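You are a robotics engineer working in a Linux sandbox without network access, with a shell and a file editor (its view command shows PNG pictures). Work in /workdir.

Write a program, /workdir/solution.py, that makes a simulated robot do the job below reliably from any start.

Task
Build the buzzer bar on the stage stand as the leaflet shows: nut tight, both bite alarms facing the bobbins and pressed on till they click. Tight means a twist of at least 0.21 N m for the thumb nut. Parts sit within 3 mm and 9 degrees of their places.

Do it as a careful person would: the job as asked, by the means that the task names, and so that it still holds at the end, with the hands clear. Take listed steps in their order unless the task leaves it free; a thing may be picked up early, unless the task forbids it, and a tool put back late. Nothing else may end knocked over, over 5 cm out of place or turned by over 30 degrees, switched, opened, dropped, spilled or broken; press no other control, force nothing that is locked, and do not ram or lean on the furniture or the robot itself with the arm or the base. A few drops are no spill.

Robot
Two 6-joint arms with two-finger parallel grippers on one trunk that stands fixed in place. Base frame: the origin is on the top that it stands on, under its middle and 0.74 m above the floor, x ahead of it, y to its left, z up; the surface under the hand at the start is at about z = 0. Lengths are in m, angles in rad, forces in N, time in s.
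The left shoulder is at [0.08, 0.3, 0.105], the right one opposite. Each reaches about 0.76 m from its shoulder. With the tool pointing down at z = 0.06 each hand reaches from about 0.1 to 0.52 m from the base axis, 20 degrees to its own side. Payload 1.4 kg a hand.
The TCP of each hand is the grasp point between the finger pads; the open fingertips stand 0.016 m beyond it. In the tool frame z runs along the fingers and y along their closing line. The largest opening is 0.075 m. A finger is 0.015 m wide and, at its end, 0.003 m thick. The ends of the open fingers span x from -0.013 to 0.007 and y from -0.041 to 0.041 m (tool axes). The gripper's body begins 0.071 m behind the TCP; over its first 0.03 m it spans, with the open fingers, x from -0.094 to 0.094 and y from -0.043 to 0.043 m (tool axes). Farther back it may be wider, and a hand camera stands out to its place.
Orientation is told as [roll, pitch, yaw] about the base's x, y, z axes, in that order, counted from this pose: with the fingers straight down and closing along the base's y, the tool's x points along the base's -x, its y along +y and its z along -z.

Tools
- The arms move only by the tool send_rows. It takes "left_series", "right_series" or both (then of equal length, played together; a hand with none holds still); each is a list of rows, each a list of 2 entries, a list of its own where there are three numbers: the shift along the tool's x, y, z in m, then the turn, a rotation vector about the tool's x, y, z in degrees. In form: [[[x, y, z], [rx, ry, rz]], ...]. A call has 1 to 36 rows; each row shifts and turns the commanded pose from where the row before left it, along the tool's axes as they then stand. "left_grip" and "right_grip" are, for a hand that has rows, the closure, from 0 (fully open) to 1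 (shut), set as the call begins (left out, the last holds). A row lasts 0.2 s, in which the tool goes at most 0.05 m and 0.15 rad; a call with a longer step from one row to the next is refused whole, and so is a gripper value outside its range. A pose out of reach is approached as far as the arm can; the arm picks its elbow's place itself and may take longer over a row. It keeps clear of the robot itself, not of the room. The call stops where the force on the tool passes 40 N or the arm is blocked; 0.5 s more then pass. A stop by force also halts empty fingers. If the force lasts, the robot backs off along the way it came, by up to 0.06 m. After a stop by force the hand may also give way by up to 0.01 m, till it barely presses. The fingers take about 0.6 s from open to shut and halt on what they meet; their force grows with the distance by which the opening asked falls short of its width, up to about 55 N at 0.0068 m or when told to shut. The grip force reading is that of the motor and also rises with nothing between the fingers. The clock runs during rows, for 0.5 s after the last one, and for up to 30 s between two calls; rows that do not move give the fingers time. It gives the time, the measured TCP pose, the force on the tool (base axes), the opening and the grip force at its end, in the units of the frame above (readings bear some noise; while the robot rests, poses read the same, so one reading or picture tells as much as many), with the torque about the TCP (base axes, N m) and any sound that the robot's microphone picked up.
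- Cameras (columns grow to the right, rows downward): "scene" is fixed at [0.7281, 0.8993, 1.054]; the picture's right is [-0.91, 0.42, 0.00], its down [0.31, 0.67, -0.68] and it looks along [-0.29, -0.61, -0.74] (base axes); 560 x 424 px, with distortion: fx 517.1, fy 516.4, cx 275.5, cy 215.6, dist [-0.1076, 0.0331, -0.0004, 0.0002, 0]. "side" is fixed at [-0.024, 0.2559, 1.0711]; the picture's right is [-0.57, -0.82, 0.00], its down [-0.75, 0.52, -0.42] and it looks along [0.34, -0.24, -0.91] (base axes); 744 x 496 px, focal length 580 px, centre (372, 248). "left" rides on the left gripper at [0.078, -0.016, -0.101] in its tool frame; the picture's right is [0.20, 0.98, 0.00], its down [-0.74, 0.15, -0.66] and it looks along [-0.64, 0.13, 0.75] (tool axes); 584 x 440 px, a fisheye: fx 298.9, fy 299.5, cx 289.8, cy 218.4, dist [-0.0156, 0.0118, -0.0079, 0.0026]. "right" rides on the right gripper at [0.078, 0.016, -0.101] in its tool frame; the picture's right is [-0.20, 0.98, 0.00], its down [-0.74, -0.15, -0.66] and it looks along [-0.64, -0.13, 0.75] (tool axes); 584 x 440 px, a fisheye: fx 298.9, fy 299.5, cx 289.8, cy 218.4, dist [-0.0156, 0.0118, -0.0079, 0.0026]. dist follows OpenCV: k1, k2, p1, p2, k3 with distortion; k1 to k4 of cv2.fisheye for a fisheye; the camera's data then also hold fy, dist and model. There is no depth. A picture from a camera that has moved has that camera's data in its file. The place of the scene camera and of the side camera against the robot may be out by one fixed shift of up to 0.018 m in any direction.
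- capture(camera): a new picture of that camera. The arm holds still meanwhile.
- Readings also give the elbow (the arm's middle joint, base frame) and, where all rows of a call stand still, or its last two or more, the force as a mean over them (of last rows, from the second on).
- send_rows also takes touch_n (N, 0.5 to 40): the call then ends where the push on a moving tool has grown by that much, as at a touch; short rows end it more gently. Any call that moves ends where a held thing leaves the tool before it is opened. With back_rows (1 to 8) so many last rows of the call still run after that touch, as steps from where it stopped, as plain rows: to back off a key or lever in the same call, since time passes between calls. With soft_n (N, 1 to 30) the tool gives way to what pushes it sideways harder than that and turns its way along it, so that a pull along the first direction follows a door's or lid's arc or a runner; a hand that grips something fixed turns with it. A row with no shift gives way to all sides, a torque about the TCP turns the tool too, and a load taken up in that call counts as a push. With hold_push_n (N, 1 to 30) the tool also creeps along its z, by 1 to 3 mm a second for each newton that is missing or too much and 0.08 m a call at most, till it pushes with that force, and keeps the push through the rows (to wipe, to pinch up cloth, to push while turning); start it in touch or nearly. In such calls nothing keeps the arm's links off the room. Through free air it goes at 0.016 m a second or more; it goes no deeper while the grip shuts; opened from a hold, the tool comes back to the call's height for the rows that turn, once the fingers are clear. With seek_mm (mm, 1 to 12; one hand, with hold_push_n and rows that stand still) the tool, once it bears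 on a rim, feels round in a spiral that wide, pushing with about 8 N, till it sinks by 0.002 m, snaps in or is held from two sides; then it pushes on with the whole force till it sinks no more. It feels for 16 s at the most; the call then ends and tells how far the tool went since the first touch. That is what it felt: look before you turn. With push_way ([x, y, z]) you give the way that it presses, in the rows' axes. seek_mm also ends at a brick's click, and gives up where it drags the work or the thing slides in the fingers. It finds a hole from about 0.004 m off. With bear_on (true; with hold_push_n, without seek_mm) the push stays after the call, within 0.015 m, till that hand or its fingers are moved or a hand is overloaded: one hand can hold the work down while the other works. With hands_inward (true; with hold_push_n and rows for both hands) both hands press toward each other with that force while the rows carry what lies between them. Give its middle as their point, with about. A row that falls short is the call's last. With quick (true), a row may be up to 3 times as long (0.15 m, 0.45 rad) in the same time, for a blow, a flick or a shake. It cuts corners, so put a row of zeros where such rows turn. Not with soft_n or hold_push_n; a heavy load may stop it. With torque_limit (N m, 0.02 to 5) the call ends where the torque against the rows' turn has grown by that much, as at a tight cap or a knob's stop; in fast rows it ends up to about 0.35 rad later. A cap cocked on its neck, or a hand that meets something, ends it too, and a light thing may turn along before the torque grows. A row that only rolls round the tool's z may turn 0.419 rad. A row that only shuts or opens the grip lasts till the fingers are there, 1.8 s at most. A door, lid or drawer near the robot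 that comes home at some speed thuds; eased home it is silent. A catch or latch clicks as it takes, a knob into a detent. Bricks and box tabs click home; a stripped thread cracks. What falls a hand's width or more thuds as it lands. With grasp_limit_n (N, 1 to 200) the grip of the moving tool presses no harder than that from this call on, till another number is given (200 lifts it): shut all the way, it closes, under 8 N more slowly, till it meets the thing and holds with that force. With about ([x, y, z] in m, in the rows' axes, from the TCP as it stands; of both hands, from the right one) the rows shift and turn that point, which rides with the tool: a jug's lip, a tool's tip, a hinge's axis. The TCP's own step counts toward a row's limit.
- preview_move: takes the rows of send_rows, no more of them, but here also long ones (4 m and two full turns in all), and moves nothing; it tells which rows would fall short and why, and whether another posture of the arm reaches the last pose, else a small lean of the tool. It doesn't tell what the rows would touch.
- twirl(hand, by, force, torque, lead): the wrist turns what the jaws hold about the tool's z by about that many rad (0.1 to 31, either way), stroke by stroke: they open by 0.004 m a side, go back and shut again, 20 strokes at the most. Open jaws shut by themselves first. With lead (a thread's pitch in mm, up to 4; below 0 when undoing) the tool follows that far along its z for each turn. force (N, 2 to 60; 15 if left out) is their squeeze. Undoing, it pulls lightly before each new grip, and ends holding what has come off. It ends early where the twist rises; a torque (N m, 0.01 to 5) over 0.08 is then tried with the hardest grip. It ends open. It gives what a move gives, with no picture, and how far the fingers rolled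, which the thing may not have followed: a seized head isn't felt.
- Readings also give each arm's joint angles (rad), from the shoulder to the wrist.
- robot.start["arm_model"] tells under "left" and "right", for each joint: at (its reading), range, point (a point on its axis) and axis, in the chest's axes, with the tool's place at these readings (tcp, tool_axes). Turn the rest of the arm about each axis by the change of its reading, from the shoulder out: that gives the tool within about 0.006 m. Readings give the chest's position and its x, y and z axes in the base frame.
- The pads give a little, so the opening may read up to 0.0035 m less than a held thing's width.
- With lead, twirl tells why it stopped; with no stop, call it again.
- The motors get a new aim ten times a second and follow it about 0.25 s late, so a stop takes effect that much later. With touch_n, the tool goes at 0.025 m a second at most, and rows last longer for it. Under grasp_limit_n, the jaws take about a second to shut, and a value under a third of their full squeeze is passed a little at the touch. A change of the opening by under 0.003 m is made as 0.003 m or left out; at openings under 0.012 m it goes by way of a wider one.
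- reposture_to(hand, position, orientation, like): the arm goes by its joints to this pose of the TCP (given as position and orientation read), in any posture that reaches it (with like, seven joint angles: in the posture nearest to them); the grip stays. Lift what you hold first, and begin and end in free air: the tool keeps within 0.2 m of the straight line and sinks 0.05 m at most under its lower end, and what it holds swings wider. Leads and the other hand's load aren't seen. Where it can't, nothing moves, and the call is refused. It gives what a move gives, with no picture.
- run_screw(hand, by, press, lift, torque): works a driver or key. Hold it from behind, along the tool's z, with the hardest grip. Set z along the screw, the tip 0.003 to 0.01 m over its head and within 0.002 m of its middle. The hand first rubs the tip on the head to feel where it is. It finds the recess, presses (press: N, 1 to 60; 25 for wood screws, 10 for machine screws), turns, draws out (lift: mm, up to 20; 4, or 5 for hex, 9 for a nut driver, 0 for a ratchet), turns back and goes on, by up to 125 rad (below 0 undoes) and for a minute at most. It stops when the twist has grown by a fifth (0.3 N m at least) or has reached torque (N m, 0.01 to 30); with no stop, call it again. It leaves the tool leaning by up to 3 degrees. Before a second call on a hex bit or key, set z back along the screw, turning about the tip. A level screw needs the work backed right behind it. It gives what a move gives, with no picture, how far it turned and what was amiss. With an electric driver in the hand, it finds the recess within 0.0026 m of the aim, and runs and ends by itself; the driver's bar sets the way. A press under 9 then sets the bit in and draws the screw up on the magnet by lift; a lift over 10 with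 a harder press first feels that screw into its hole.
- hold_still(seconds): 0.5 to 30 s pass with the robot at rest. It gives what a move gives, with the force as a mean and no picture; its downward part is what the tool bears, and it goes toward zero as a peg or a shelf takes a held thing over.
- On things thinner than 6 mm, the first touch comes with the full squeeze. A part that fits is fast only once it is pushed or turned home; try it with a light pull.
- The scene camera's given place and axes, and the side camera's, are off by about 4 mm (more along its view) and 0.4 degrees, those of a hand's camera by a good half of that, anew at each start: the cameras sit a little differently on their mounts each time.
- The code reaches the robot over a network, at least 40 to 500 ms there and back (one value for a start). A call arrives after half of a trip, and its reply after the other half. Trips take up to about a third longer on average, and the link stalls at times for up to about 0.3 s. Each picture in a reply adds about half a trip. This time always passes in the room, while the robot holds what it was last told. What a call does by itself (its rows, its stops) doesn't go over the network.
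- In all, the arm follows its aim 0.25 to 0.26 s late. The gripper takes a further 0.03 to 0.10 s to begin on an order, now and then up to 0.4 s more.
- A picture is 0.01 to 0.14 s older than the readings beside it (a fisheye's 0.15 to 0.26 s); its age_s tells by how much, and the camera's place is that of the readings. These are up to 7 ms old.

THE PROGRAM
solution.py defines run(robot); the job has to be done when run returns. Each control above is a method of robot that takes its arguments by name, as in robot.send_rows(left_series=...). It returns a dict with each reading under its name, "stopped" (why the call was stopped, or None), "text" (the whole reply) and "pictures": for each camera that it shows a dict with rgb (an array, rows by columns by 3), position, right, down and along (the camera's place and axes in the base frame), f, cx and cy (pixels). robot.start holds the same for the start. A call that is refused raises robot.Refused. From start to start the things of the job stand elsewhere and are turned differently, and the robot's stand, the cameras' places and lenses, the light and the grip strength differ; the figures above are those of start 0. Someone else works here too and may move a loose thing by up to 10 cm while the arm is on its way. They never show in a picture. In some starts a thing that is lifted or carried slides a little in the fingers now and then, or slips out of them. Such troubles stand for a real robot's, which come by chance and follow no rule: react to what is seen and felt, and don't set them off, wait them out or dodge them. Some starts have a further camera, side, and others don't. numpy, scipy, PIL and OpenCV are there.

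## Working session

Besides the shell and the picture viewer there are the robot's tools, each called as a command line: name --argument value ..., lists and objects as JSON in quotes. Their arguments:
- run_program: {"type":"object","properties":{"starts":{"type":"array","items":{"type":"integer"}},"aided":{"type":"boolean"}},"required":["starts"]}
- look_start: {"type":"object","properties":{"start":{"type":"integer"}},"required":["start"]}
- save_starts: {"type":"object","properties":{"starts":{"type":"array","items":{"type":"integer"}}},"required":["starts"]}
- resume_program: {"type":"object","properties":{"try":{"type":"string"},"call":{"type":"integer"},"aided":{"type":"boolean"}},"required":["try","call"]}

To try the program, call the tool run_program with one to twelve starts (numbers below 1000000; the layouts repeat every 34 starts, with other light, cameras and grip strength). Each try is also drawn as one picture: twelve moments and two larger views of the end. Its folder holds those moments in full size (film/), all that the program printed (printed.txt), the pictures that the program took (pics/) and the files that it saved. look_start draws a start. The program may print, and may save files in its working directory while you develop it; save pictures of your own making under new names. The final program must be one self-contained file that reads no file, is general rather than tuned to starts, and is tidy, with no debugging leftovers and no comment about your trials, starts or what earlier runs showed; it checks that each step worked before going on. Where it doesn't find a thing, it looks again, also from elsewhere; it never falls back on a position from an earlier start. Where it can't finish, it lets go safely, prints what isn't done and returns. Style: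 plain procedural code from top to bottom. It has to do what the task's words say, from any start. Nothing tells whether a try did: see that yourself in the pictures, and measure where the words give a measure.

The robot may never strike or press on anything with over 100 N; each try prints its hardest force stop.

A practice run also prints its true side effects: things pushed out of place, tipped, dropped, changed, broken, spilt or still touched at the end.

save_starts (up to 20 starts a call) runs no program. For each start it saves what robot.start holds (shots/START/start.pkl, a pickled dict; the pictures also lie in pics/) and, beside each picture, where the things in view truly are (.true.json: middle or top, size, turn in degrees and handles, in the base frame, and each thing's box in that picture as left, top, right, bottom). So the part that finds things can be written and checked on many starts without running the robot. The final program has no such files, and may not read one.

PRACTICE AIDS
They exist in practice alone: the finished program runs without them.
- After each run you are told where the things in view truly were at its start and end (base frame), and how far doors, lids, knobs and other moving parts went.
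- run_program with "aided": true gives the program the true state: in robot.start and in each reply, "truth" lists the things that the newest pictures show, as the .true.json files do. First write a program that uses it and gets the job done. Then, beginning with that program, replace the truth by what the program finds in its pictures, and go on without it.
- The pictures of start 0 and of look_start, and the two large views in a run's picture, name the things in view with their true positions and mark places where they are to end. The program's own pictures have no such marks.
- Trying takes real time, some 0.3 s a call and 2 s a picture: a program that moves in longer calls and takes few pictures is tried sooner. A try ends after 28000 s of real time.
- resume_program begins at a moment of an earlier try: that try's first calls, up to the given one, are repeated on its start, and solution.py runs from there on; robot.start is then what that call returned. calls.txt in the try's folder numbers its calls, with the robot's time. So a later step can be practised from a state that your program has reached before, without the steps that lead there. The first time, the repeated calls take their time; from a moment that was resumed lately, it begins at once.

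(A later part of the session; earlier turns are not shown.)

View /workdir/pics/a.png

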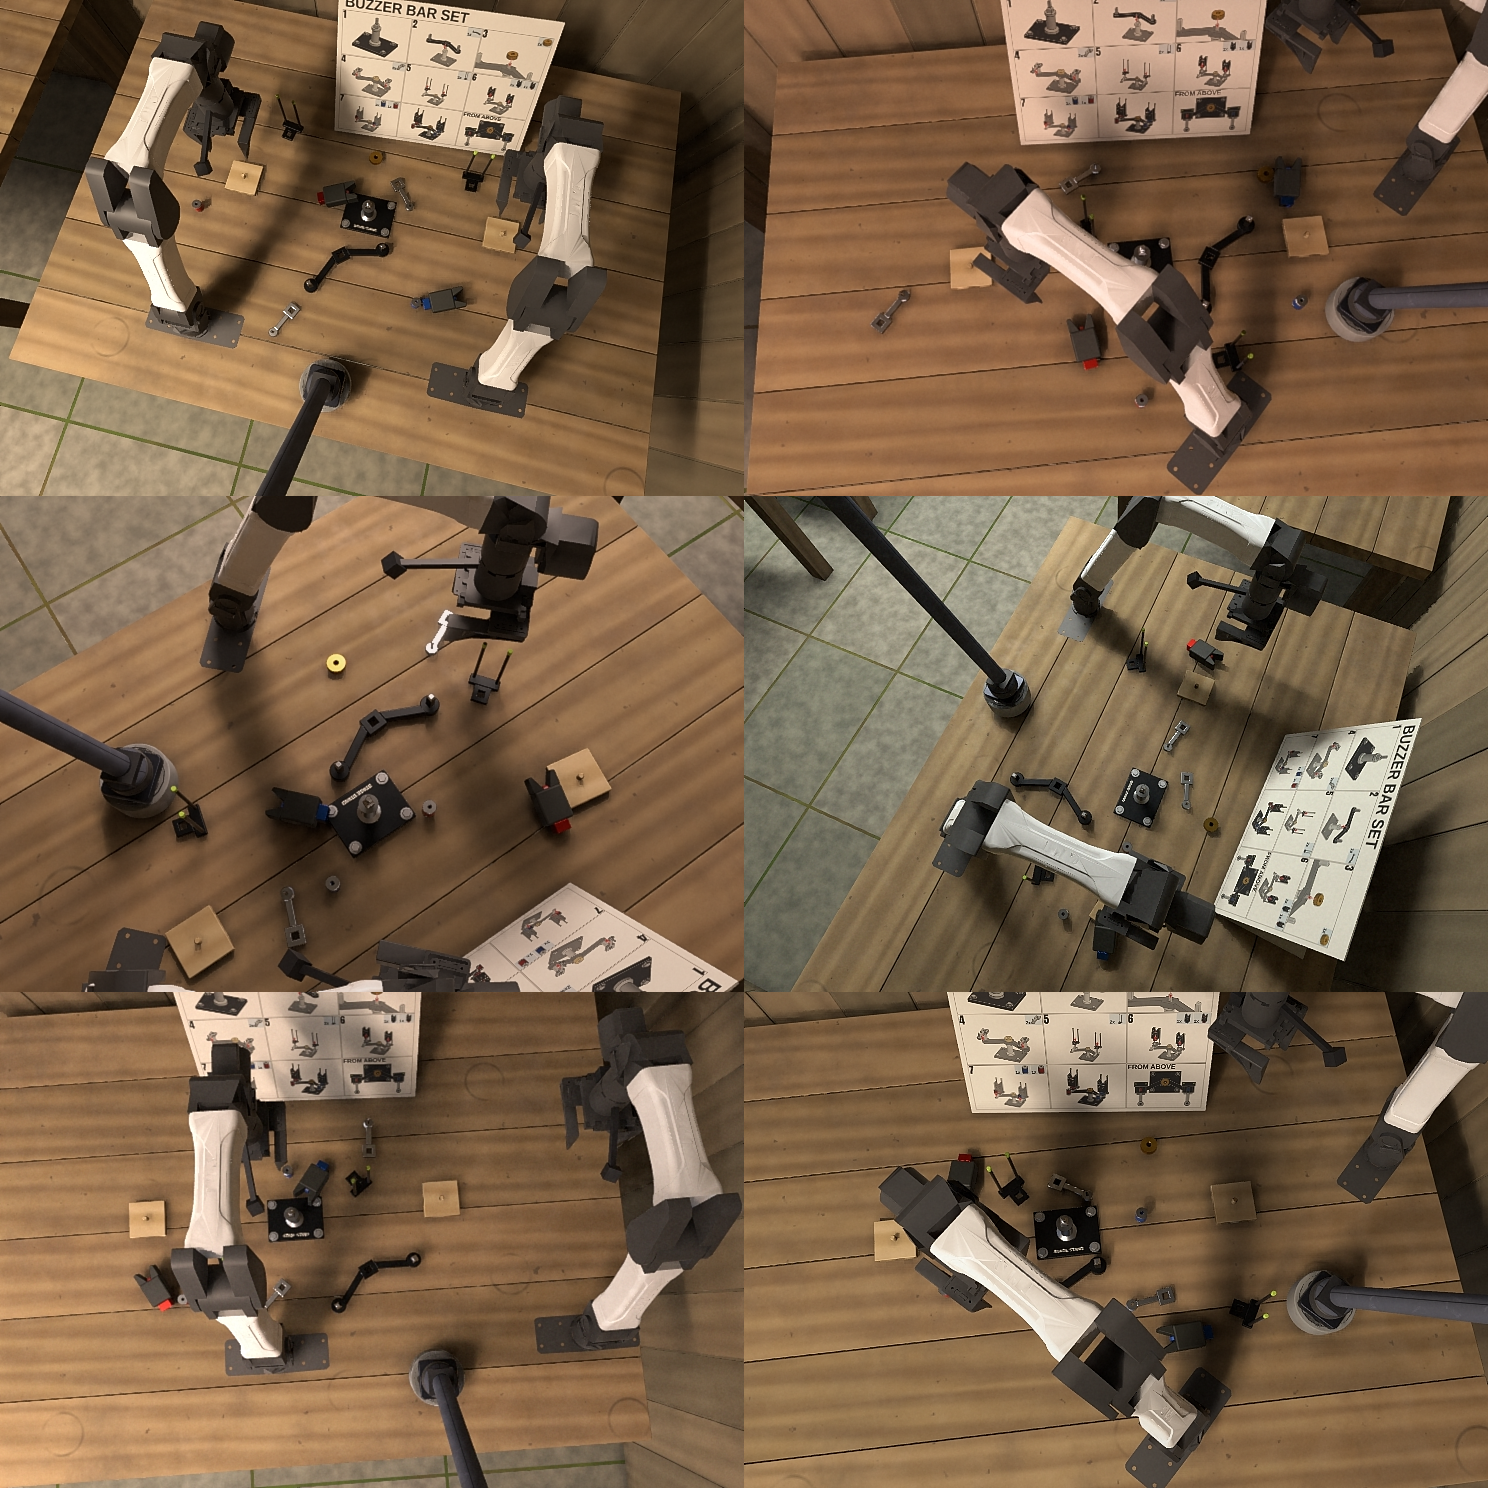

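```bash
mkdir -p /workdir/dev; cd /workdir; cat > dev/kin.py <<'E'
import numpy as np
from scipy.spatial.transform import Rotation as Rot
R0=np.diag([-1.,1.,-1.])
def rv(v): return Rot.from_rotvec(v).as_matrix()
def logm(R): return Rot.from_matrix(R).as_rotvec()
def Rz(a): return rv([0,0,a])
def Ry(a): return rv([0,a,0])
def Rx(a): return rv([a,0,0])
def T(R=np.eye(3),p=(0,0,0)):
    M=np.eye(4); M[:3,:3]=R; M[:3,3]=p; return M
def inv(M): return T(M[:3,:3].T,-M[:3,:3].T@M[:3,3])
def read(r,h): return T(Rot.from_euler('xyz',r[h+'_orientation']).as_matrix()@R0,r[h+'_position'])
IDX=[0,1,3,4,5,6]
class Arm:
    def __init__(s,start,h):
        m=start['arm_model'][h]
        s.at=np.array(m['at'])[IDX]; s.rng=np.array(m['range'])[IDX]
        s.pt=np.array(m['point'])[IDX]+start['chest position']; s.ax=np.array(m['axis'])[IDX]
        s.ax/=np.linalg.norm(s.ax,axis=1)[:,None]
        u,_,v=np.linalg.svd(np.array(m['tool_axes']).T)
        s.T0=T(u@v,np.array(m['tcp'])+start['chest position'])
    def fk(s,q,jac=False):
        M=np.eye(4); P=[];A=[]
        for i in range(6):
            P.append(M[:3,:3]@s.pt[i]+M[:3,3]); A.append(M[:3,:3]@s.ax[i])
            R=rv(s.ax[i]*(q[i]-s.at[i])); M=M@T(R,s.pt[i]-R@s.pt[i])
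        M=M@s.T0
        if not jac: return M
        P=np.array(P);A=np.array(A)
        return M,np.vstack([np.cross(A,M[:3,3]-P).T,A.T]),P
    def ik(s,G,q=None,n=60):
        q=np.array(s.at if q is None else q,float)
        for _ in range(n):
            M,J,_p=s.fk(q,True)
            e=np.r_[G[:3,3]-M[:3,3],0.2*logm(G[:3,:3]@M[:3,:3].T)]
            if np.linalg.norm(e)<1e-5: break
            J[3:]*=0.2
            d=np.linalg.solve(J.T@J+1e-5*np.eye(6),J.T@e)
            d*=min(1,0.4/np.abs(d).max())
            q=np.clip(q+d,s.rng[:,0],s.rng[:,1])
        return q,np.linalg.norm(e)
def cam_T(h):
    sg=1 if h=='left' else -1
    r=np.array([0.2*sg,0.98,0]);d=np.array([-0.74,0.15*sg,-0.66]);a=np.array([-0.64,0.13*sg,0.75])
    u,_,v=np.linalg.svd(np.c_[r,d,a]); return T(u@v,[0.078,-0.016*sg,-0.101])
E
cat > /tmp/t.py <<'E'
import sys; sys.path.insert(0,'/workdir/dev')
from kin import *
import pickle
np.set_printoptions(precision=4,suppress=True,linewidth=150)
for s in range(6):
    st=pickle.load(open(f'/workdir/shots/{s}/start.pkl','rb'))
    for h in ['left','right']:
        p=st['pictures'][h]
        C=T(np.c_[p['right'],p['down'],p['along']],p['position'])
        X=inv(read(st,h))@C
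        print(s,h,X[:3,3],np.degrees(logm(cam_T(h)[:3,:3].T@X[:3,:3])),p['f'],p['fy'],p['cx'],p['cy'],p['dist'],p['rgb'].shape)
    print({c:(p['position'],p['f'],p['rgb'].shape) for c,p in st['pictures'].items() if c in('scene','side')})
st=pickle.load(open(f'/workdir/shots/0/start.pkl','rb'))
A=Arm(st,'left')
# min forward pitch as function of r, z
print('z\\r',np.arange(0.1,0.75,0.05))
for z in [0.01,0.05,0.1,0.13,0.16,0.19,0.22,0.26,0.3]:
    row=[]
    for r in np.arange(0.1,0.75,0.05):
        ok=[p for p in range(-30,125,5) if A.ik(T(Ry(-np.radians(p))@R0,[0.06+r,0.3,z]),n=25)[1]<1e-3]
        row.append(f'{ok[0]}..{ok[-1]}' if ok else '-')
    print(z,' '.join(f'{x:>9}' for x in row))
E
python3 /tmp/t.py; python3 - <<'E'
import pickle
print([s for s in range(34) if 'side' not in pickle.load(open(f'/workdir/shots/{s}/start.pkl','rb'))['pictures']])
E
```

```text
0 left [ 0.0782 -0.0158 -0.1003] [ 0.0901  0.0674 -0.1131] 298.9 299.5 289.8 218.4 [-0.0156  0.0118 -0.0079  0.0026] (440, 584, 3)
0 right [ 0.0775  0.0163 -0.1008] [ 0.0776 -0.1505  0.1499] 298.9 299.5 289.8 218.4 [-0.0156  0.0118 -0.0079  0.0026] (440, 584, 3)
{'scene': (array([0.7281, 0.8993, 1.054 ]), 517.1, (424, 560, 3)), 'side': (array([-0.024 ,  0.2559,  1.0711]), 579.5, (496, 744, 3))}
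1 left [ 0.078  -0.0155 -0.1001] [ 0.0323  0.1731 -0.1725] 298.9 299.5 289.8 218.4 [-0.0156  0.0118 -0.0079  0.0026] (440, 584, 3)
1 right [ 0.0774  0.0152 -0.1009] [ 0.0842 -0.091   0.1736] 298.9 299.5 289.8 218.4 [-0.0156  0.0118 -0.0079  0.0026] (440, 584, 3)
{'scene': (array([ 0.7083, -0.271 ,  0.8854]), 407.1, (424, 560, 3)), 'side': (array([ 0.0501, -0.0674,  1.0424]), 493.1, (496, 744, 3))}
2 left [ 0.0786 -0.0161 -0.1003] [ 0.0109  0.1902 -0.0747] 298.9 299.5 289.8 218.4 [-0.0156  0.0118 -0.0079  0.0026] (440, 584, 3)
2 right [ 0.0775  0.0169 -0.1009] [ 0.0539 -0.1156  0.1863] 298.9 299.5 289.8 218.4 [-0.0156  0.0118 -0.0079  0.0026] (440, 584, 3)
{'scene': (array([-0.4628,  0.041 ,  0.6514]), 509.8, (424, 560, 3)), 'side': (array([0.1407, 0.4518, 1.1001]), 668.1, (496, 744, 3))}
3 left [ 0.0787 -0.0162 -0.1003] [ 0.0299  0.1915 -0.1707] 298.9 299.5 289.8 218.4 [-0.0156  0.0118 -0.0079  0.0026] (440, 584, 3)
3 right [ 0.0778  0.0173 -0.1011] [ 0.0596 -0.0799  0.1139] 298.9 299.5 289.8 218.4 [-0.0156  0.0118 -0.0079  0.0026] (440, 584, 3)
{'scene': (array([-0.1855,  0.0786,  0.8465]), 517.1, (424, 560, 3)), 'side': (array([ 0.369 , -0.1861,  0.9696]), 681.4, (496, 744, 3))}
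4 left [ 0.0785 -0.0169 -0.1003] [ 0.1231  0.2288 -0.1377] 298.9 299.5 289.8 218.4 [-0.0156  0.0118 -0.0079  0.0026] (440, 584, 3)
4 right [ 0.0791  0.0172 -0.1012] [ 0.1294 -0.1159  0.0908] 298.9 299.5 289.8 218.4 [-0.0156  0.0118 -0.0079  0.0026] (440, 584, 3)
{'scene': (array([0.1686, 0.4422, 0.8952]), 456.9, (424, 560, 3)), 'side': (array([ 0.4039, -0.3523,  1.0021]), 474.3, (496, 744, 3))}
5 left [ 0.0786 -0.0158 -0.1002] [-0.0285  0.1297 -0.0965] 298.9 299.5 289.8 218.4 [-0.0156  0.0118 -0.0079  0.0026] (440, 584, 3)
5 right [ 0.0758  0.0161 -0.0996] [ 0.0725 -0.152   0.185 ] 298.9 299.5 289.8 218.4 [-0.0156  0.0118 -0.0079  0.0026] (440, 584, 3)
{'scene': (array([-0.2608, -0.3364,  0.7559]), 517.1, (424, 560, 3)), 'side': (array([0.1279, 0.1225, 1.0822]), 551.9, (496, 744, 3))}
z\r [0.1  0.15 0.2  0.25 0.3  0.35 0.4  0.45 0.5  0.55 0.6  0.65 0.7 ]
0.01   -30..35   -30..50   -30..50   -30..55   -30..65   -20..75   -10..80     0..80    10..85    20..90    30..95   45..105   55..120
0.05   -30..40   -30..50   -30..65   -30..65   -20..70   -15..80    -5..85     0..85    10..90    25..95   35..100   45..110   60..120
0.1   -30..50   -30..60   -25..70   -20..75   -10..80    -5..90     0..90    10..95    20..95   30..100   40..105   50..110   60..120
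0.13   -10..55   -15..60   -15..75   -10..85    -5..85     0..95     5..95   10..100   20..100   30..105   40..110   55..115   65..120
0.16     5..60     0..65    -5..75    -5..90     0..95    5..100   10..100   15..100   25..105   35..105   45..110   55..120   70..120
0.19    20..65    10..70     5..80    5..100    5..100   10..105   15..105   20..105   30..110   40..110   50..115   60..120   70..120
0.22    30..70    20..80    15..90   15..105   15..105   15..110   20..110   25..110   35..110   45..115   55..120   65..120   75..120
0.26    40..80    30..85    25..95   20..115   20..120   25..115   30..115   35..115   40..115   50..120   60..120   70..120   80..120
0.3    50..90    40..95   35..105   30..120   30..120   30..120   35..120   40..120   50..120   55..120   65..120   75..120   85..120
[]
```

```bash
cd /workdir; cat > dev/mot.py <<'E'
import numpy as np, pickle, time
from kin import *
np.set_printoptions(precision=4,suppress=True,linewidth=170)
class Bot:
    def __init__(s,robot):
        s.r=robot; s.last=robot.start
        s.arm={h:Arm(robot.start,h) for h in('left','right')} if 'arm_model' in robot.start else None
        s.cmd={h:read(robot.start,h) for h in('left','right')}
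        s.log=[]
    def pose(s,h): return read(s.last,h)
    def rows(s,A,B,v=0.045,w=0.14):
        d=B[:3,3]-A[:3,3]; r=logm(A[:3,:3].T@B[:3,:3])
        n=max(1,int(np.ceil(max(np.linalg.norm(d)/v,np.linalg.norm(r)/w))))
        out=[]
        for i in range(n):
            R=A[:3,:3]@rv(r*i/n)
            out.append([(R.T@d/n).tolist(),np.degrees(r/n).tolist()])
        return out
    def go(s,h,B,grip=None,v=0.045,w=0.14,still=0,**kw):
        rows=s.rows(s.cmd[h],B,v,w)+[[[0,0,0],[0,0,0]]]*still
        for i in range(0,len(rows),36):
            a={h+'_series':rows[i:i+36]}
            if grip is not None: a[h+'_grip']=grip
            s.last=s.r.send_rows(**a,**kw)
            if s.last['stopped']: print('STOPPED',s.last['stopped']); break
        s.cmd[h]=B.copy()
        M=s.pose(h)
        print(h,'t',s.last['t'],'err mm',(M[:3,3]-B[:3,3])*1000,'deg',np.degrees(logm(M[:3,:3]@B[:3,:3].T)),'F',s.last[h+'_ft_force'],'q',s.last[h+'_joint angles'])
        return s.last
    def snap(s,c,tag=''):
        r=s.r.capture(camera=c)
        s.log.append((tag,c,r)); return r
    def save(s,name='log.pkl'):
        pickle.dump(s.log,open(name,'wb'))
E
cat > solution.py <<'E'
import sys,os,time; sys.path.insert(0,'/workdir/dev')
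def run(robot):
    print(os.getcwd(), os.listdir('.'), sys.version, os.cpu_count())
    print([m for m in dir(robot) if not m.startswith('_')])
    from mot import Bot,T,Ry,Rz,R0,np,inv,cam_T
    b=Bot(robot)
    h='right'
    t0=time.time()
    r=b.go(h,T(Ry(-0.5)@R0,[0.38,-0.29,0.2])); print(r['text'],r.keys(),list(r['pictures']),time.time()-t0)
    for i in range(3):
        r=b.go(h,b.cmd[h]); 
    print(time.time()-t0)
    r=b.snap(h); print(r['text'],r.keys(),time.time()-t0)
    for y in [0.0,-0.126,-0.25]:
        for z,x in [(0.22,0.63),(0.13,0.58)]:
            a=np.arctan2(y+0.3,x-0.06)*0.3
            b.go(h,T(Rz(a)@Ry(-1.0)@R0,[x-0.04,y,z]),still=2)
            b.snap(h)
    print(time.time()-t0)
    b.save()
E
```

```text
(no output)
```

run_program --starts '[0]' --aided true

```text
start 0: the program ran to its end; ended at 21 s after 17 calls; force stops 0; side effects: none; picture: runs/003_start0/film.png
truly, at the start (base frame, m): buzzer bar middle [0.167, 0.053, 0.022], turned 3.0 degrees; bobbin arm middle [0.501, 0.375, 0.014], turned 7.0 degrees; snag ears middle [0.338, 0.198, 0.06], turned 47.0 degrees; red bobbin middle [0.495, 0.116, 0.014], turned -162.0 degrees; bobbin arm middle [0.193, -0.104, 0.014], turned -167.0 degrees; snag ears middle [0.269, -0.192, 0.06], turned 121.0 degrees; blue bobbin middle [0.435, 0.01, 0.014], turned 64.0 degrees; thumb nut middle [0.36, -0.207, 0.006], turned -91.0 degrees; red bite alarm middle [0.204, 0.213, 0.016], turned -63.0 degrees; blue bite alarm middle [0.447, -0.116, 0.016], turned -9.0 degrees; peg block middle [0.39, -0.29, 0.012], turned -90.0 degrees; peg block middle [0.39, 0.29, 0.012], turned -90.0 degrees; leaflet middle [0.695, -0.126, 0.133], turned -88.0 degrees
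truly, at the end (base frame, m): buzzer bar middle [0.167, 0.053, 0.022], turned 3.0 degrees; bobbin arm middle [0.501, 0.375, 0.014], turned 7.0 degrees; snag ears middle [0.338, 0.198, 0.06], turned 47.0 degrees; red bobbin middle [0.495, 0.116, 0.014], turned -162.0 degrees; bobbin arm middle [0.193, -0.104, 0.014], turned -167.0 degrees; snag ears middle [0.269, -0.192, 0.06], turned 121.0 degrees; blue bobbin middle [0.435, 0.01, 0.014], turned 64.0 degrees; thumb nut middle [0.36, -0.207, 0.006], turned -91.0 degrees; red bite alarm middle [0.204, 0.213, 0.016], turned -63.0 degrees; blue bite alarm middle [0.447, -0.116, 0.016], turned -9.0 degrees; peg block middle [0.39, 0.29, 0.012], turned -90.0 degrees; peg block middle [0.39, -0.29, 0.012], turned -90.0 degrees; leaflet middle [0.695, -0.126, 0.133], turned -88.0 degrees
2, 0.002]
left_ft_force: [-0.1, -0.2, -1.4]
left_ft_torque: [-0.02, -0.04, 0.03]
left_grip_width: 0.0749
left_finger_force: 0.1
left_joint angles: [0.003, 0.435, 0.0, 1.267, 1.438, 1.567, 0.005]
left_elbow: [0.191, 0.2991, 0.3441]
right_position: [0.3809, -0.2898, 0.1999]
right_orientation: [0.004, -0.492, 0.005]
right_ft_force: [4.0, -0.7, 3.0]
right_ft_torque: [0.0, 0.03, 0.0]
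right_grip_width: 0.0749
right_finger_force: 0.1
right_joint angles: [0.033, -0.066, 0.0, 1.621, 1.096, 1.581, 0.026]
right_elbow: [0.062, -0.2998, 0.368]
right joints allow a turn about the tool's z of: [2.094, -2.094]
chest position: [0.0001, 0.0, 0.1051]
chest axes: [[1.0, 0.0, 0.0], [0.0, 1.0, 0.0], [0.0, 0.0, 1.0]] dict_keys(['stopped', 'text', 't', 'left_position', 'left_orientation', 'left_ft_force', 'left_ft_torque', 'left_grip_width', 'left_finger_force', 'left_joint angles', 'left_elbow', 'right_position', 'right_orientation', 'right_ft_force', 'right_ft_torque', 'right_grip_width', 'right_finger_force', 'right_joint angles', 'right_elbow', "right joints allow a turn about the tool's z of", 'chest position', 'chest axes', 'truth', 'pictures']) [] 1.2279126644134521
right t 2.8 err mm [ 0.9  0.2 -0.1] deg [0.2004 0.4589 0.3955] F [2.4, -0.1, 1.9] q [0.035, -0.066, 0.0, 1.621, 1.096, 1.581, 0.026]
right t 3.8 err mm [ 0.9  0.2 -0.1] deg [0.2004 0.4589 0.3955] F [2.2, -0.4, 1.3] q [0.035, -0.066, 0.0, 1.621, 1.096, 1.581, 0.026]
right t 4.8 err mm [ 0.9  0.2 -0.1] deg [0.2004 0.4589 0.3955] F [2.4, 0.7, 0.8] q [0.035, -0.066, 0.0, 1.621, 1.096, 1.581, 0.026]
3.394808769226074
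taken dict_keys(['stopped', 'text', 'taken', 'truth', 'pictures']) 4.557228088378906
right t 8.2 err mm [-1.8  0.8  1. ] deg [0.2451 0.0356 0.2514] F [-5.1, -3.3, -3.0] q [0.6, 0.803, 0.0, 0.592, 0.794, 1.944, 0.258]
right t 10.5 err mm [-2.4 -0.1 -2. ] deg [-0.2895  0.4169  0.3519] F [2.9, 3.7, 0.5] q [0.658, 0.52, 0.0, 1.428, 0.264, 1.981, 0.284]
right t 13.0 err mm [-0.7 -0.4  0. ] deg [ 0.2254 -0.0957 -0.0567] F [-4.3, -1.1, -1.9] q [0.375, 0.449, 0.0, 1.183, 0.527, 1.81, 0.161]
right t 15.3 err mm [-0.7 -1.2 -1.2] deg [ 0.0237  0.4052 -0.0683] F [3.8, 1.8, 0.7] q [0.417, 0.279, 0.0, 1.775, 0.119, 1.84, 0.182]
right t 17.8 err mm [-1.9 -0.7 -0.7] deg [-0.1206 -0.1178 -0.2072] F [-4.2, -0.5, -2.3] q [0.113, 0.314, 0.0, 1.377, 0.449, 1.648, 0.047]
right t 20.1 err mm [-0.6 -0.2 -1.3] deg [-0.2267  0.2793  0.078 ] F [4.4, -0.1, -0.4] q [0.127, 0.161, 0.0, 1.927, 0.059, 1.653, 0.049]
19.443501472473145
```

```bash
cd /workdir; ls -R runs/003_start0 | head -60; head -5 runs/003_start0/printed.txt; cat runs/003_start0/calls.txt | head; python3 - <<'E'
import pickle
L=pickle.load(open('/workdir/runs/003_start0/log.pkl','rb'))
print(L[0][2]['truth'], L[0][2]['taken'])
E
```

```text
runs/003_start0:
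calls.txt
film
film.png
log.pkl
pics
printed.txt
solution.py

runs/003_start0/film:
00_0s.png
01_0s.png
02_5s.png
03_5s.png
04_5s.png
05_10s.png
06_10s.png
07_16s.png
08_16s.png
09_16s.png
10_21s.png
11_21s.png

runs/003_start0/pics:
000_left.json
000_left.png
000_right.json
000_right.png
000_scene.json
000_scene.png
000_side.json
000_side.png
005_right.json
005_right.png
008_right.json
008_right.png
011_right.json
011_right.png
013_right.json
013_right.png
015_right.json
015_right.png
018_right.json
018_right.png
020_right.json
020_right.png
/workdir/runs/003_start0 ['.link', 'solution.py', 'printed.txt', 'pics'] 3.13.15 (main, Aug  5 2026, 12:25:43) [GCC 15.3.0] 2
['Refused', 'start']
right t 1.7 err mm [ 0.9  0.2 -0.1] deg [0.2004 0.4589 0.3955] F [4.0, -0.7, 3.0] q [0.033, -0.066, 0.0, 1.621, 1.096, 1.581, 0.026]
t: 1.7
left_position: [0.3983, 0.2979, 0.1316]
1 1.7 s send_rows
2 2.8 s send_rows
3 3.8 s send_rows
4 4.8 s send_rows
5 5.2 s capture
6 8.2 s send_rows
7 8.5 s capture
8 10.5 s send_rows
9 10.8 s capture
10 13.0 s send_rows
[{'name': 'buzzer bar', 'centre': [0.167, 0.053, 0.022], 'size': [0.2, 0.059, 0.044], 'yaw': 3.0, 'tilt': 0, 'foot_top_z': [0.0, 0.044]}, {'name': 'bobbin arm', 'centre': [0.501, 0.375, 0.014], 'size': [0.026, 0.081, 0.028], 'yaw': 7.0, 'tilt': 0, 'foot_top_z': [0.0, 0.028]}, {'name': 'snag ears', 'centre': [0.338, 0.198, 0.06], 'size': [0.048, 0.043, 0.12], 'yaw': 47.0, 'tilt': 0, 'foot_top_z': [0.0, 0.12]}, {'name': 'red bobbin', 'centre': [0.495, 0.116, 0.014], 'size': [0.02, 0.02, 0.027], 'yaw': -162.0, 'tilt': 0, 'foot_top_z': [0.0, 0.027]}, {'name': 'bobbin arm', 'centre': [0.193, -0.104, 0.014], 'size': [0.026, 0.081, 0.028], 'yaw': -167.0, 'tilt': 0, 'foot_top_z': [0.0, 0.028]}, {'name': 'snag ears', 'centre': [0.269, -0.192, 0.06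], 'size': [0.048, 0.043, 0.12], 'yaw': 121.0, 'tilt': 0, 'foot_top_z': [0.0, 0.12]}, {'name': 'blue bobbin', 'centre': [0.435, 0.01, 0.014], 'size': [0.02, 0.02, 0.027], 'yaw': 64.0, 'tilt': 0, 'foot_top_z': [0.0, 0.027]}, {'name': 'thumb nut', 'centre': [0.36, -0.207, 0.006], 'size': [0.03, 0.03, 0.012], 'yaw': -91.0, 'tilt': 0, 'foot_top_z': [0.0, 0.012]}, {'name': 'red bite alarm', 'centre': [0.204, 0.213, 0.016], 'size': [0.042, 0.033, 0.087], 'yaw': -63.0, 'tilt': 81, 'foot_top_z': [-0.007, 0.04]}, {'name': 'blue bite alarm', 'centre': [0.447, -0.116, 0.016], 'size': [0.042, 0.033, 0.087], 'yaw': -9.0, 'tilt': 81, 'foot_top_z': [-0.007, 0.04]}, {'name': 'peg block', 'centre': [0.39, 0.29, 0.012], 'size': [0.07, 0.07, 0.023], 'yaw': -90.0, 'tilt': 0, 'foot_top_z': [0.0, 0.023]}, {'name': 'peg block', 'centre': [0.39, -0.29, 0.012], 'size': [0.07, 0.07, 0.023], 'yaw': -90.0, 'tilt': 0, 'foot_top_z': [0.0, 0.023]}, {'name': 'leaflet', 'centre': [0.695, -0.126, 0.133], 'size': [0.42, 0.193, 0.265], 'yaw': -88.0, 'tilt': 0, 'foot_top_z': [0.0, 0.265]}] 
```

```bash
cd /workdir; cat > dev/view.py <<'E'
import numpy as np, cv2, json, pickle
def load(p):
    d=json.load(open(p.replace('.png','.json'))); d['rgb']=cv2.imread(p)[:,:,::-1].copy(); return d
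def camT(p):
    M=np.eye(4); u,_,v=np.linalg.svd(np.c_[p['right'],p['down'],p['along']]); M[:3,:3]=u@v; M[:3,3]=p['position']; return M
def projc(p,X):
    x,y,z=X[...,0],X[...,1],X[...,2]
    m=p.get('model'); k=p.get('dist'); fy=p.get('fy',p['f'])
    if m=='fisheye':
        r=np.hypot(x,y)+1e-12; t=np.arctan2(r,z); t2=t*t
        s=t*(1+t2*(k[0]+t2*(k[1]+t2*(k[2]+t2*k[3]))))/r
        a,b=x*s,y*s
    else:
        a,b=x/z,y/z
        if m:
            r2=a*a+b*b; s=1+r2*(k[0]+r2*(k[1]+r2*k[4]))
            a,b=a*s+2*k[2]*a*b+k[3]*(r2+2*a*a), b*s+k[2]*(r2+2*b*b)+2*k[3]*a*b
    return np.stack([p['f']*a+p['cx'],fy*b+p['cy']],-1)
def proj(p,X,C=None):
    C=camT(p) if C is None else C
    return projc(p,(np.asarray(X,float)-C[:3,3])@C[:3,:3])
def look(p,at,half=0.06,n=500,up=(0,0,1),C=None,gamma=1.0):
    C=camT(p) if C is None else C
    at=np.array(at,float); a=at-C[:3,3]; a/=np.linalg.norm(a)
    r=np.cross(a,up); r/=np.linalg.norm(r); d=np.cross(a,r)
    g=np.linspace(-half,half,n); X=at+g[None,:,None]*r+g[:,None,None]*d
    uv=proj(p,X,C).astype(np.float32)
    im=cv2.remap(p['rgb'],uv[...,0],uv[...,1],cv2.INTER_CUBIC)
    return (255*(im/255.)**gamma).astype(np.uint8)
def grid(ims,cols):
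    h=max(i.shape[0] for i in ims); w=max(i.shape[1] for i in ims)
    W=np.zeros((h*((len(ims)+cols-1)//cols),w*cols,3),np.uint8)
    for k,i in enumerate(ims): W[(k//cols)*h:(k//cols)*h+i.shape[0],(k%cols)*w:(k%cols)*w+i.shape[1]]=i
    return W
def save(im,name='a'): cv2.imwrite(f'/workdir/pics/{name}.png',np.ascontiguousarray(im[:,:,::-1]))
E
python3 - <<'E'
import sys; sys.path.insert(0,'/workdir/dev')
from view import *
save(grid([load(f'/workdir/runs/003_start0/pics/{n:03d}_right.png')['rgb'][::-1,::-1] for n in (8,13,18,11,15,20)],3))
E
```

```text
(no output)
```

View /workdir/pics/a.png

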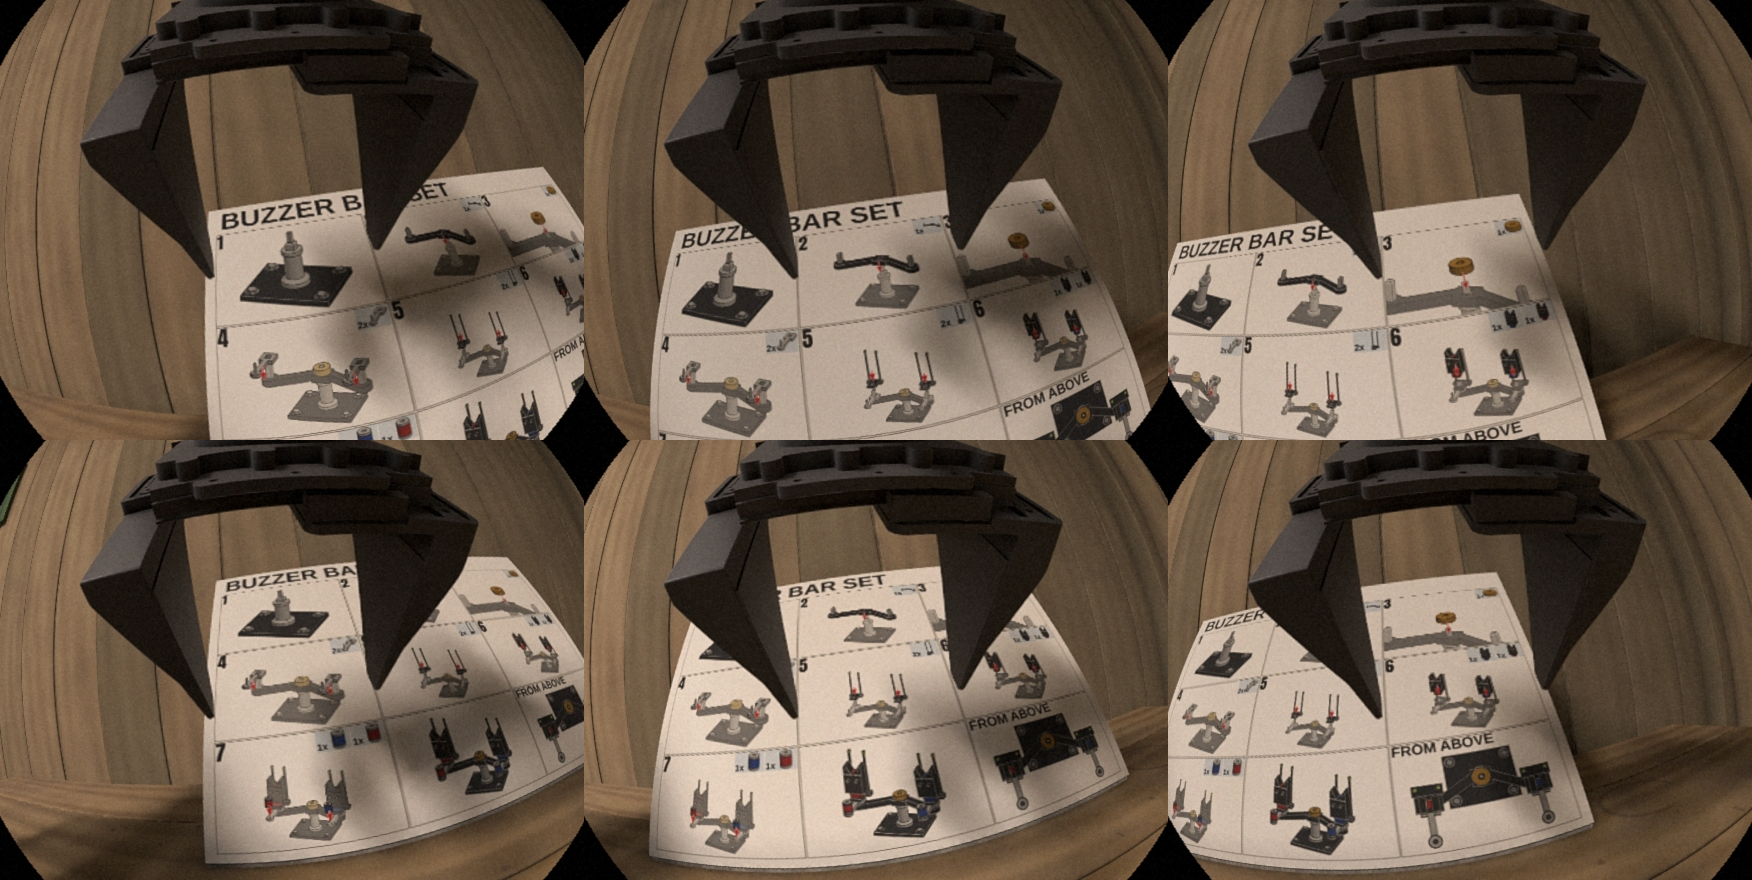

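```bash
cd /workdir; python3 - <<'E'
import sys; sys.path.insert(0,'/workdir/dev')
from view import *
def crop(n,x0,y0,x1,y1,s):
    im=load(f'/workdir/runs/003_start0/pics/{n:03d}_right.png')['rgb'][::-1,::-1][y0:y1,x0:x1]
    im=(255*np.clip(im/210.,0,1)**0.7).astype(np.uint8)
    return cv2.resize(im,None,fx=s,fy=s,interpolation=cv2.INTER_CUBIC)
save(grid([crop(15,230,290,360,420,5),crop(20,230,290,410,420,4),crop(8,230,320,400,435,4),crop(8,230,220,370,330,5)],2))
E
```

```text
(no output)
```

View /workdir/pics/a.png

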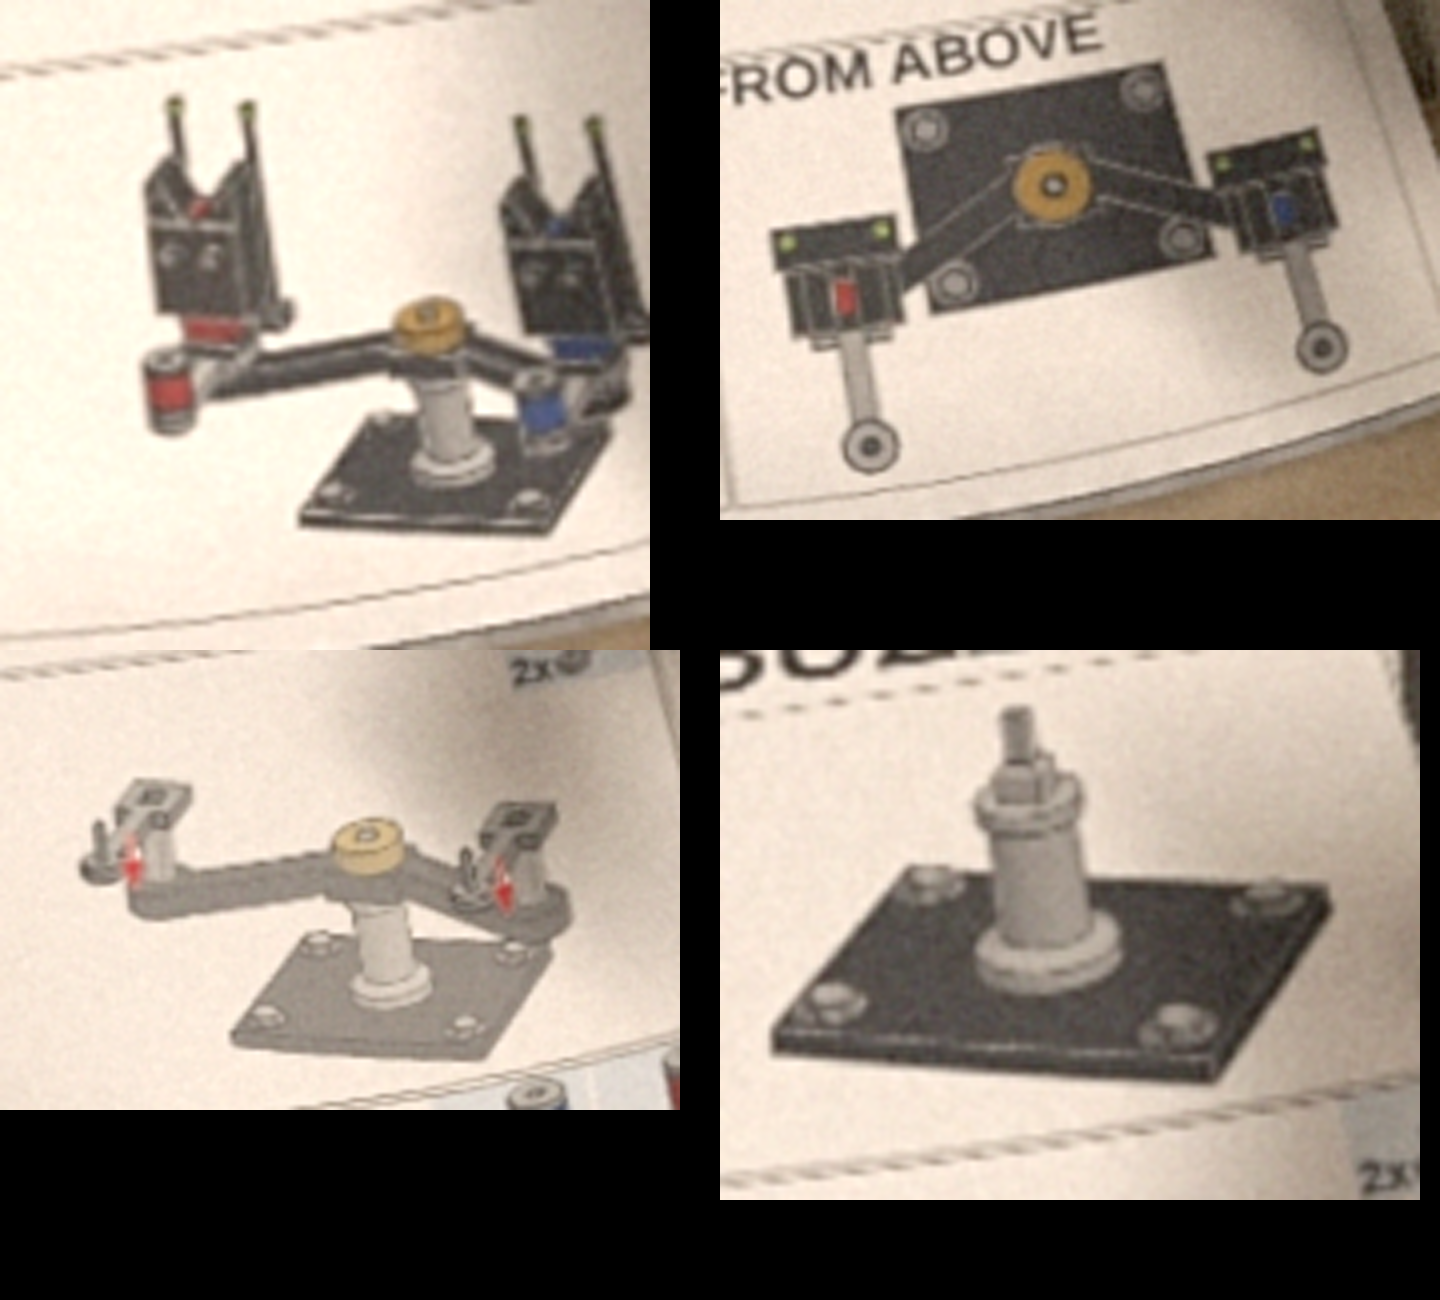

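```bash
cd /workdir; cat > dev/explore.py <<'E'
from mot import *
def tool_pts():
    P=[]
    for sy in(-1,1):
        for z,x,y in[(0.016,0.008,0.042),(-0.02,0.015,0.05),(-0.06,0.03,0.06),(-0.09,0.035,0.06),(-0.13,0.035,0.04)]:
            for sx in(-1,1): P.append([sx*x,sy*y,z])
    for dx in(-1,1):
        for dy in(-1,1):
            for dz in(-1,1): P.append([0.08+0.02*dx,0.035*dy,-0.105+0.022*dz])
    for dx in(-1,1):
        for dy in(-1,1): P.append([-0.04+0.05*dx,0.04*dy,-0.18]); P.append([-0.04+0.05*dx,0.04*dy,-0.13])
    return np.array(P)
TP=tool_pts()
def clear(M,obs):
    P=TP@M[:3,:3].T+M[:3,3]
    d=P[:,2].min()
    for x,y,r,hh in obs:
        dr=np.hypot(P[:,0]-x,P[:,1]-y)-r; dz=P[:,2]-hh
        d=min(d,np.maximum(dr,dz).min())
    return d
def view_pose(h,P,d,az,pitch,off=0.25):
    R=Rz(az)@Ry(-pitch)@R0
    C=cam_T(h); ray=R@C[:3,:3]@np.array([0,-np.sin(off),np.cos(off)])
    return T(R,np.array(P)-ray*d-R@C[:3,3])
def obstacles(truth):
    o=[]
    for t in truth:
        if t['name']=='leaflet':
            a=np.radians(t['yaw'])
            for u in np.linspace(-0.17,0.17,6): o.append((t['centre'][0]+u*np.cos(a),t['centre'][1]+u*np.sin(a),0.09,0.2))
        else: o.append((*t['centre'][:2],max(t['size'][:2])/2 if 'alarm' not in t['name'] else 0.045,t['foot_top_z'][1]))
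    return o
def best_view(b,h,P,az,pitch,obs,d0=0.1):
    for d in np.arange(d0,0.24,0.01):
        for off in(0.2,0.35,0.5):
            M=view_pose(h,P,d,az,pitch,off)
            if clear(M,obs)>0.018 and b.arm[h].ik(M,n=25)[1]<1e-3: return M
def hop(b,h,M,obs):
    A=b.cmd[h]
    def path_ok(A,B):
        r=logm(A[:3,:3].T@B[:3,:3])
        return all(clear(T(A[:3,:3]@rv(r*s),A[:3,3]*(1-s)+B[:3,3]*s),obs)>0.012 for s in np.linspace(0.05,0.95,12))
    for up in(0,0.03,0.06,0.09,0.12,0.15):
        U=T(p=[0,0,up])
        if path_ok(U@A,U@M): break
    way=[U@A,U@M,M] if up else [M]
    rows=[]
    for W in way: rows+=b.rows(A,W); A=W
    rows+=[[[0,0,0],[0,0,0]]]
    for i in range(0,len(rows),36):
        b.last=b.r.send_rows(**{h+'_series':rows[i:i+36]})
        if b.last['stopped']: print('STOPPED',b.last['stopped'])
    b.cmd[h]=M
def shot(b,h,tag):
    r=b.r.capture(camera=h); b.log.append(dict(tag=tag,h=h,pic=r['pictures'][h],read={k:v for k,v in b.last.items() if k not in('text','pictures','truth','arm_model')},truth=r.get('truth'),cmd=b.cmd[h].copy()))
E
cat > solution.py <<'E'
import sys,os,time; sys.path.insert(0,'/workdir/dev')
def run(robot):
    from explore import Bot,T,Ry,Rz,Rx,R0,np,obstacles,best_view,hop,shot
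    b=Bot(robot)
    truth=robot.start['truth']
    obs=obstacles(truth)+[(0.37,0.0,0.02,0.1),(0,0,0.05,1)]
    jobs={'right':[('nut',[0.36,-0.207,0.006]),('peg',[0.39,-0.29,0.012]),('alarm',[0.447,-0.116,0.016]),('ears',[0.269,-0.192,0.04]),('arm',[0.193,-0.104,0.014]),('stand',[0.37,0,0.05])],
      'left':[('arm',[0.501,0.375,0.014]),('bobbin',[0.495,0.116,0.014]),('ears',[0.338,0.198,0.04]),('alarm',[0.204,0.213,0.016]),('bar',[0.167,0.053,0.022]),('stand',[0.37,0,0.05])]}
    for h in jobs:
        sy=0.3 if h=='left' else -0.3
        home=b.cmd[h].copy()
        for name,P in jobs[h]:
            a0=np.arctan2(P[1]-sy,P[0]-0.06)
            for da,pitch in[(-1.2,0),(0,-0.3),(1.2,0),(0.7,0.45),(-0.7,0.45)]:
                M=best_view(b,h,P,a0+da,pitch,obs)
                if M is None: print('no view',name,da,pitch); continue
                hop(b,h,M,obs); shot(b,h,name)
        hop(b,h,home,obs)
    b.save()
E
```

```text
(no output)
```

run_program --starts '[0]' --aided true

```text
start 0: the program ran to its end; ended at 132 s after 110 calls; force stops 0; side effects: none; picture: runs/004_start0/film.png
truly, at the start (base frame, m): buzzer bar middle [0.167, 0.053, 0.022], turned 3.0 degrees; bobbin arm middle [0.501, 0.375, 0.014], turned 7.0 degrees; snag ears middle [0.338, 0.198, 0.06], turned 47.0 degrees; red bobbin middle [0.495, 0.116, 0.014], turned -162.0 degrees; bobbin arm middle [0.193, -0.104, 0.014], turned -167.0 degrees; snag ears middle [0.269, -0.192, 0.06], turned 121.0 degrees; blue bobbin middle [0.435, 0.01, 0.014], turned 64.0 degrees; thumb nut middle [0.36, -0.207, 0.006], turned -91.0 degrees; red bite alarm middle [0.204, 0.213, 0.016], turned -63.0 degrees; blue bite alarm middle [0.447, -0.116, 0.016], turned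 -9.0 degrees; peg block middle [0.39, -0.29, 0.012], turned -90.0 degrees; peg block middle [0.39, 0.29, 0.012], turned -90.0 degrees; leaflet middle [0.695, -0.126, 0.133], turned -88.0 degrees
truly, at the end (base frame, m): buzzer bar middle [0.167, 0.053, 0.022], turned 3.0 degrees; bobbin arm middle [0.501, 0.375, 0.014], turned 7.0 degrees; snag ears middle [0.338, 0.198, 0.06], turned 47.0 degrees; red bobbin middle [0.495, 0.116, 0.014], turned -162.0 degrees; bobbin arm middle [0.193, -0.104, 0.014], turned -167.0 degrees; snag ears middle [0.188, -0.236, 0.02], turned 117.0 degrees; blue bobbin middle [0.435, 0.01, 0.014], turned 64.0 degrees; thumb nut middle [0.36, -0.207, 0.006], turned -91.0 degrees; red bite alarm middle [0.204, 0.213, 0.016], turned -63.0 degrees; blue bite alarm middle [0.447, -0.116, 0.016], turned -9.0 degrees; peg block middle [0.39, 0.29, 0.012], turned -90.0 degrees; peg block middle [0.39, -0.29, 0.012], turned -90.0 degrees
no view peg 0 -0.3
no view alarm 0 -0.3
no view stand 0 -0.3
no view arm 0 -0.3
no view bobbin 0 -0.3
no view stand 0 -0.3
```

```bash
cd /workdir
python3 - <<'E'
import sys; sys.path.insert(0,'/workdir/dev')
from view import *
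L=pickle.load(open('/workdir/runs/004_start0/log.pkl','rb'))
print([(i,l['tag'],l['h'][0]) for i,l in enumerate(L)])
P={('right','nut'):[0.36,-0.207,0.006],('right','peg'):[0.39,-0.29,0.012],('right','alarm'):[0.447,-0.116,0.016],('right','ears'):[0.269,-0.192,0.04],('right','arm'):[0.193,-0.104,0.014],('right','stand'):[0.37,0,0.05],('left','arm'):[0.501,0.375,0.014],('left','bobbin'):[0.495,0.116,0.014],('left','ears'):[0.338,0.198,0.04],('left','alarm'):[0.204,0.213,0.016],('left','bar'):[0.167,0.053,0.022],('left','stand'):[0.37,0,0.05]}
pickle.dump(P,open('/tmp/P.pkl','wb'))
def sheet(tags,half,name,cols=4,n=400):
    ims=[]
    for i,l in enumerate(L):
        if l['tag'] in tags:
            im=look(l['pic'],P[l['h'],l['tag']],half,n,gamma=0.6); cv2.putText(im,str(i),(5,20),0,0.7,(255,255,0),2); ims.append(im)
    save(grid(ims,cols),name)
sheet(['stand'],0.065,'a'); sheet(['alarm'],0.06,'b',5,340)
E
```

```text
[(0, 'nut', 'r'), (1, 'nut', 'r'), (2, 'nut', 'r'), (3, 'nut', 'r'), (4, 'nut', 'r'), (5, 'peg', 'r'), (6, 'peg', 'r'), (7, 'peg', 'r'), (8, 'peg', 'r'), (9, 'alarm', 'r'), (10, 'alarm', 'r'), (11, 'alarm', 'r'), (12, 'alarm', 'r'), (13, 'ears', 'r'), (14, 'ears', 'r'), (15, 'ears', 'r'), (16, 'ears', 'r'), (17, 'ears', 'r'), (18, 'arm', 'r'), (19, 'arm', 'r'), (20, 'arm', 'r'), (21, 'arm', 'r'), (22, 'arm', 'r'), (23, 'stand', 'r'), (24, 'stand', 'r'), (25, 'stand', 'r'), (26, 'stand', 'r'), (27, 'arm', 'l'), (28, 'arm', 'l'), (29, 'arm', 'l'), (30, 'arm', 'l'), (31, 'bobbin', 'l'), (32, 'bobbin', 'l'), (33, 'bobbin', 'l'), (34, 'bobbin', 'l'), (35, 'ears', 'l'), (36, 'ears', 'l'), (37, 'ears', 'l'), (38, 'ears', 'l'), (39, 'ears', 'l'), (40, 'alarm', 'l'), (41, 'alarm', 'l'), (42, 'alarm', 'l'), (43, 'alarm', 'l'), (44, 'alarm', 'l'), (45, 'bar', 'l'),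 (46, 'bar', 'l'), (47, 'bar', 'l'), (48, 'bar', 'l'), (49, 'bar', 'l'), (50, 'stand', 'l'), (51, 'stand', 'l'), (52, 'stand', 'l'), (53, 'stand', 'l')]
```

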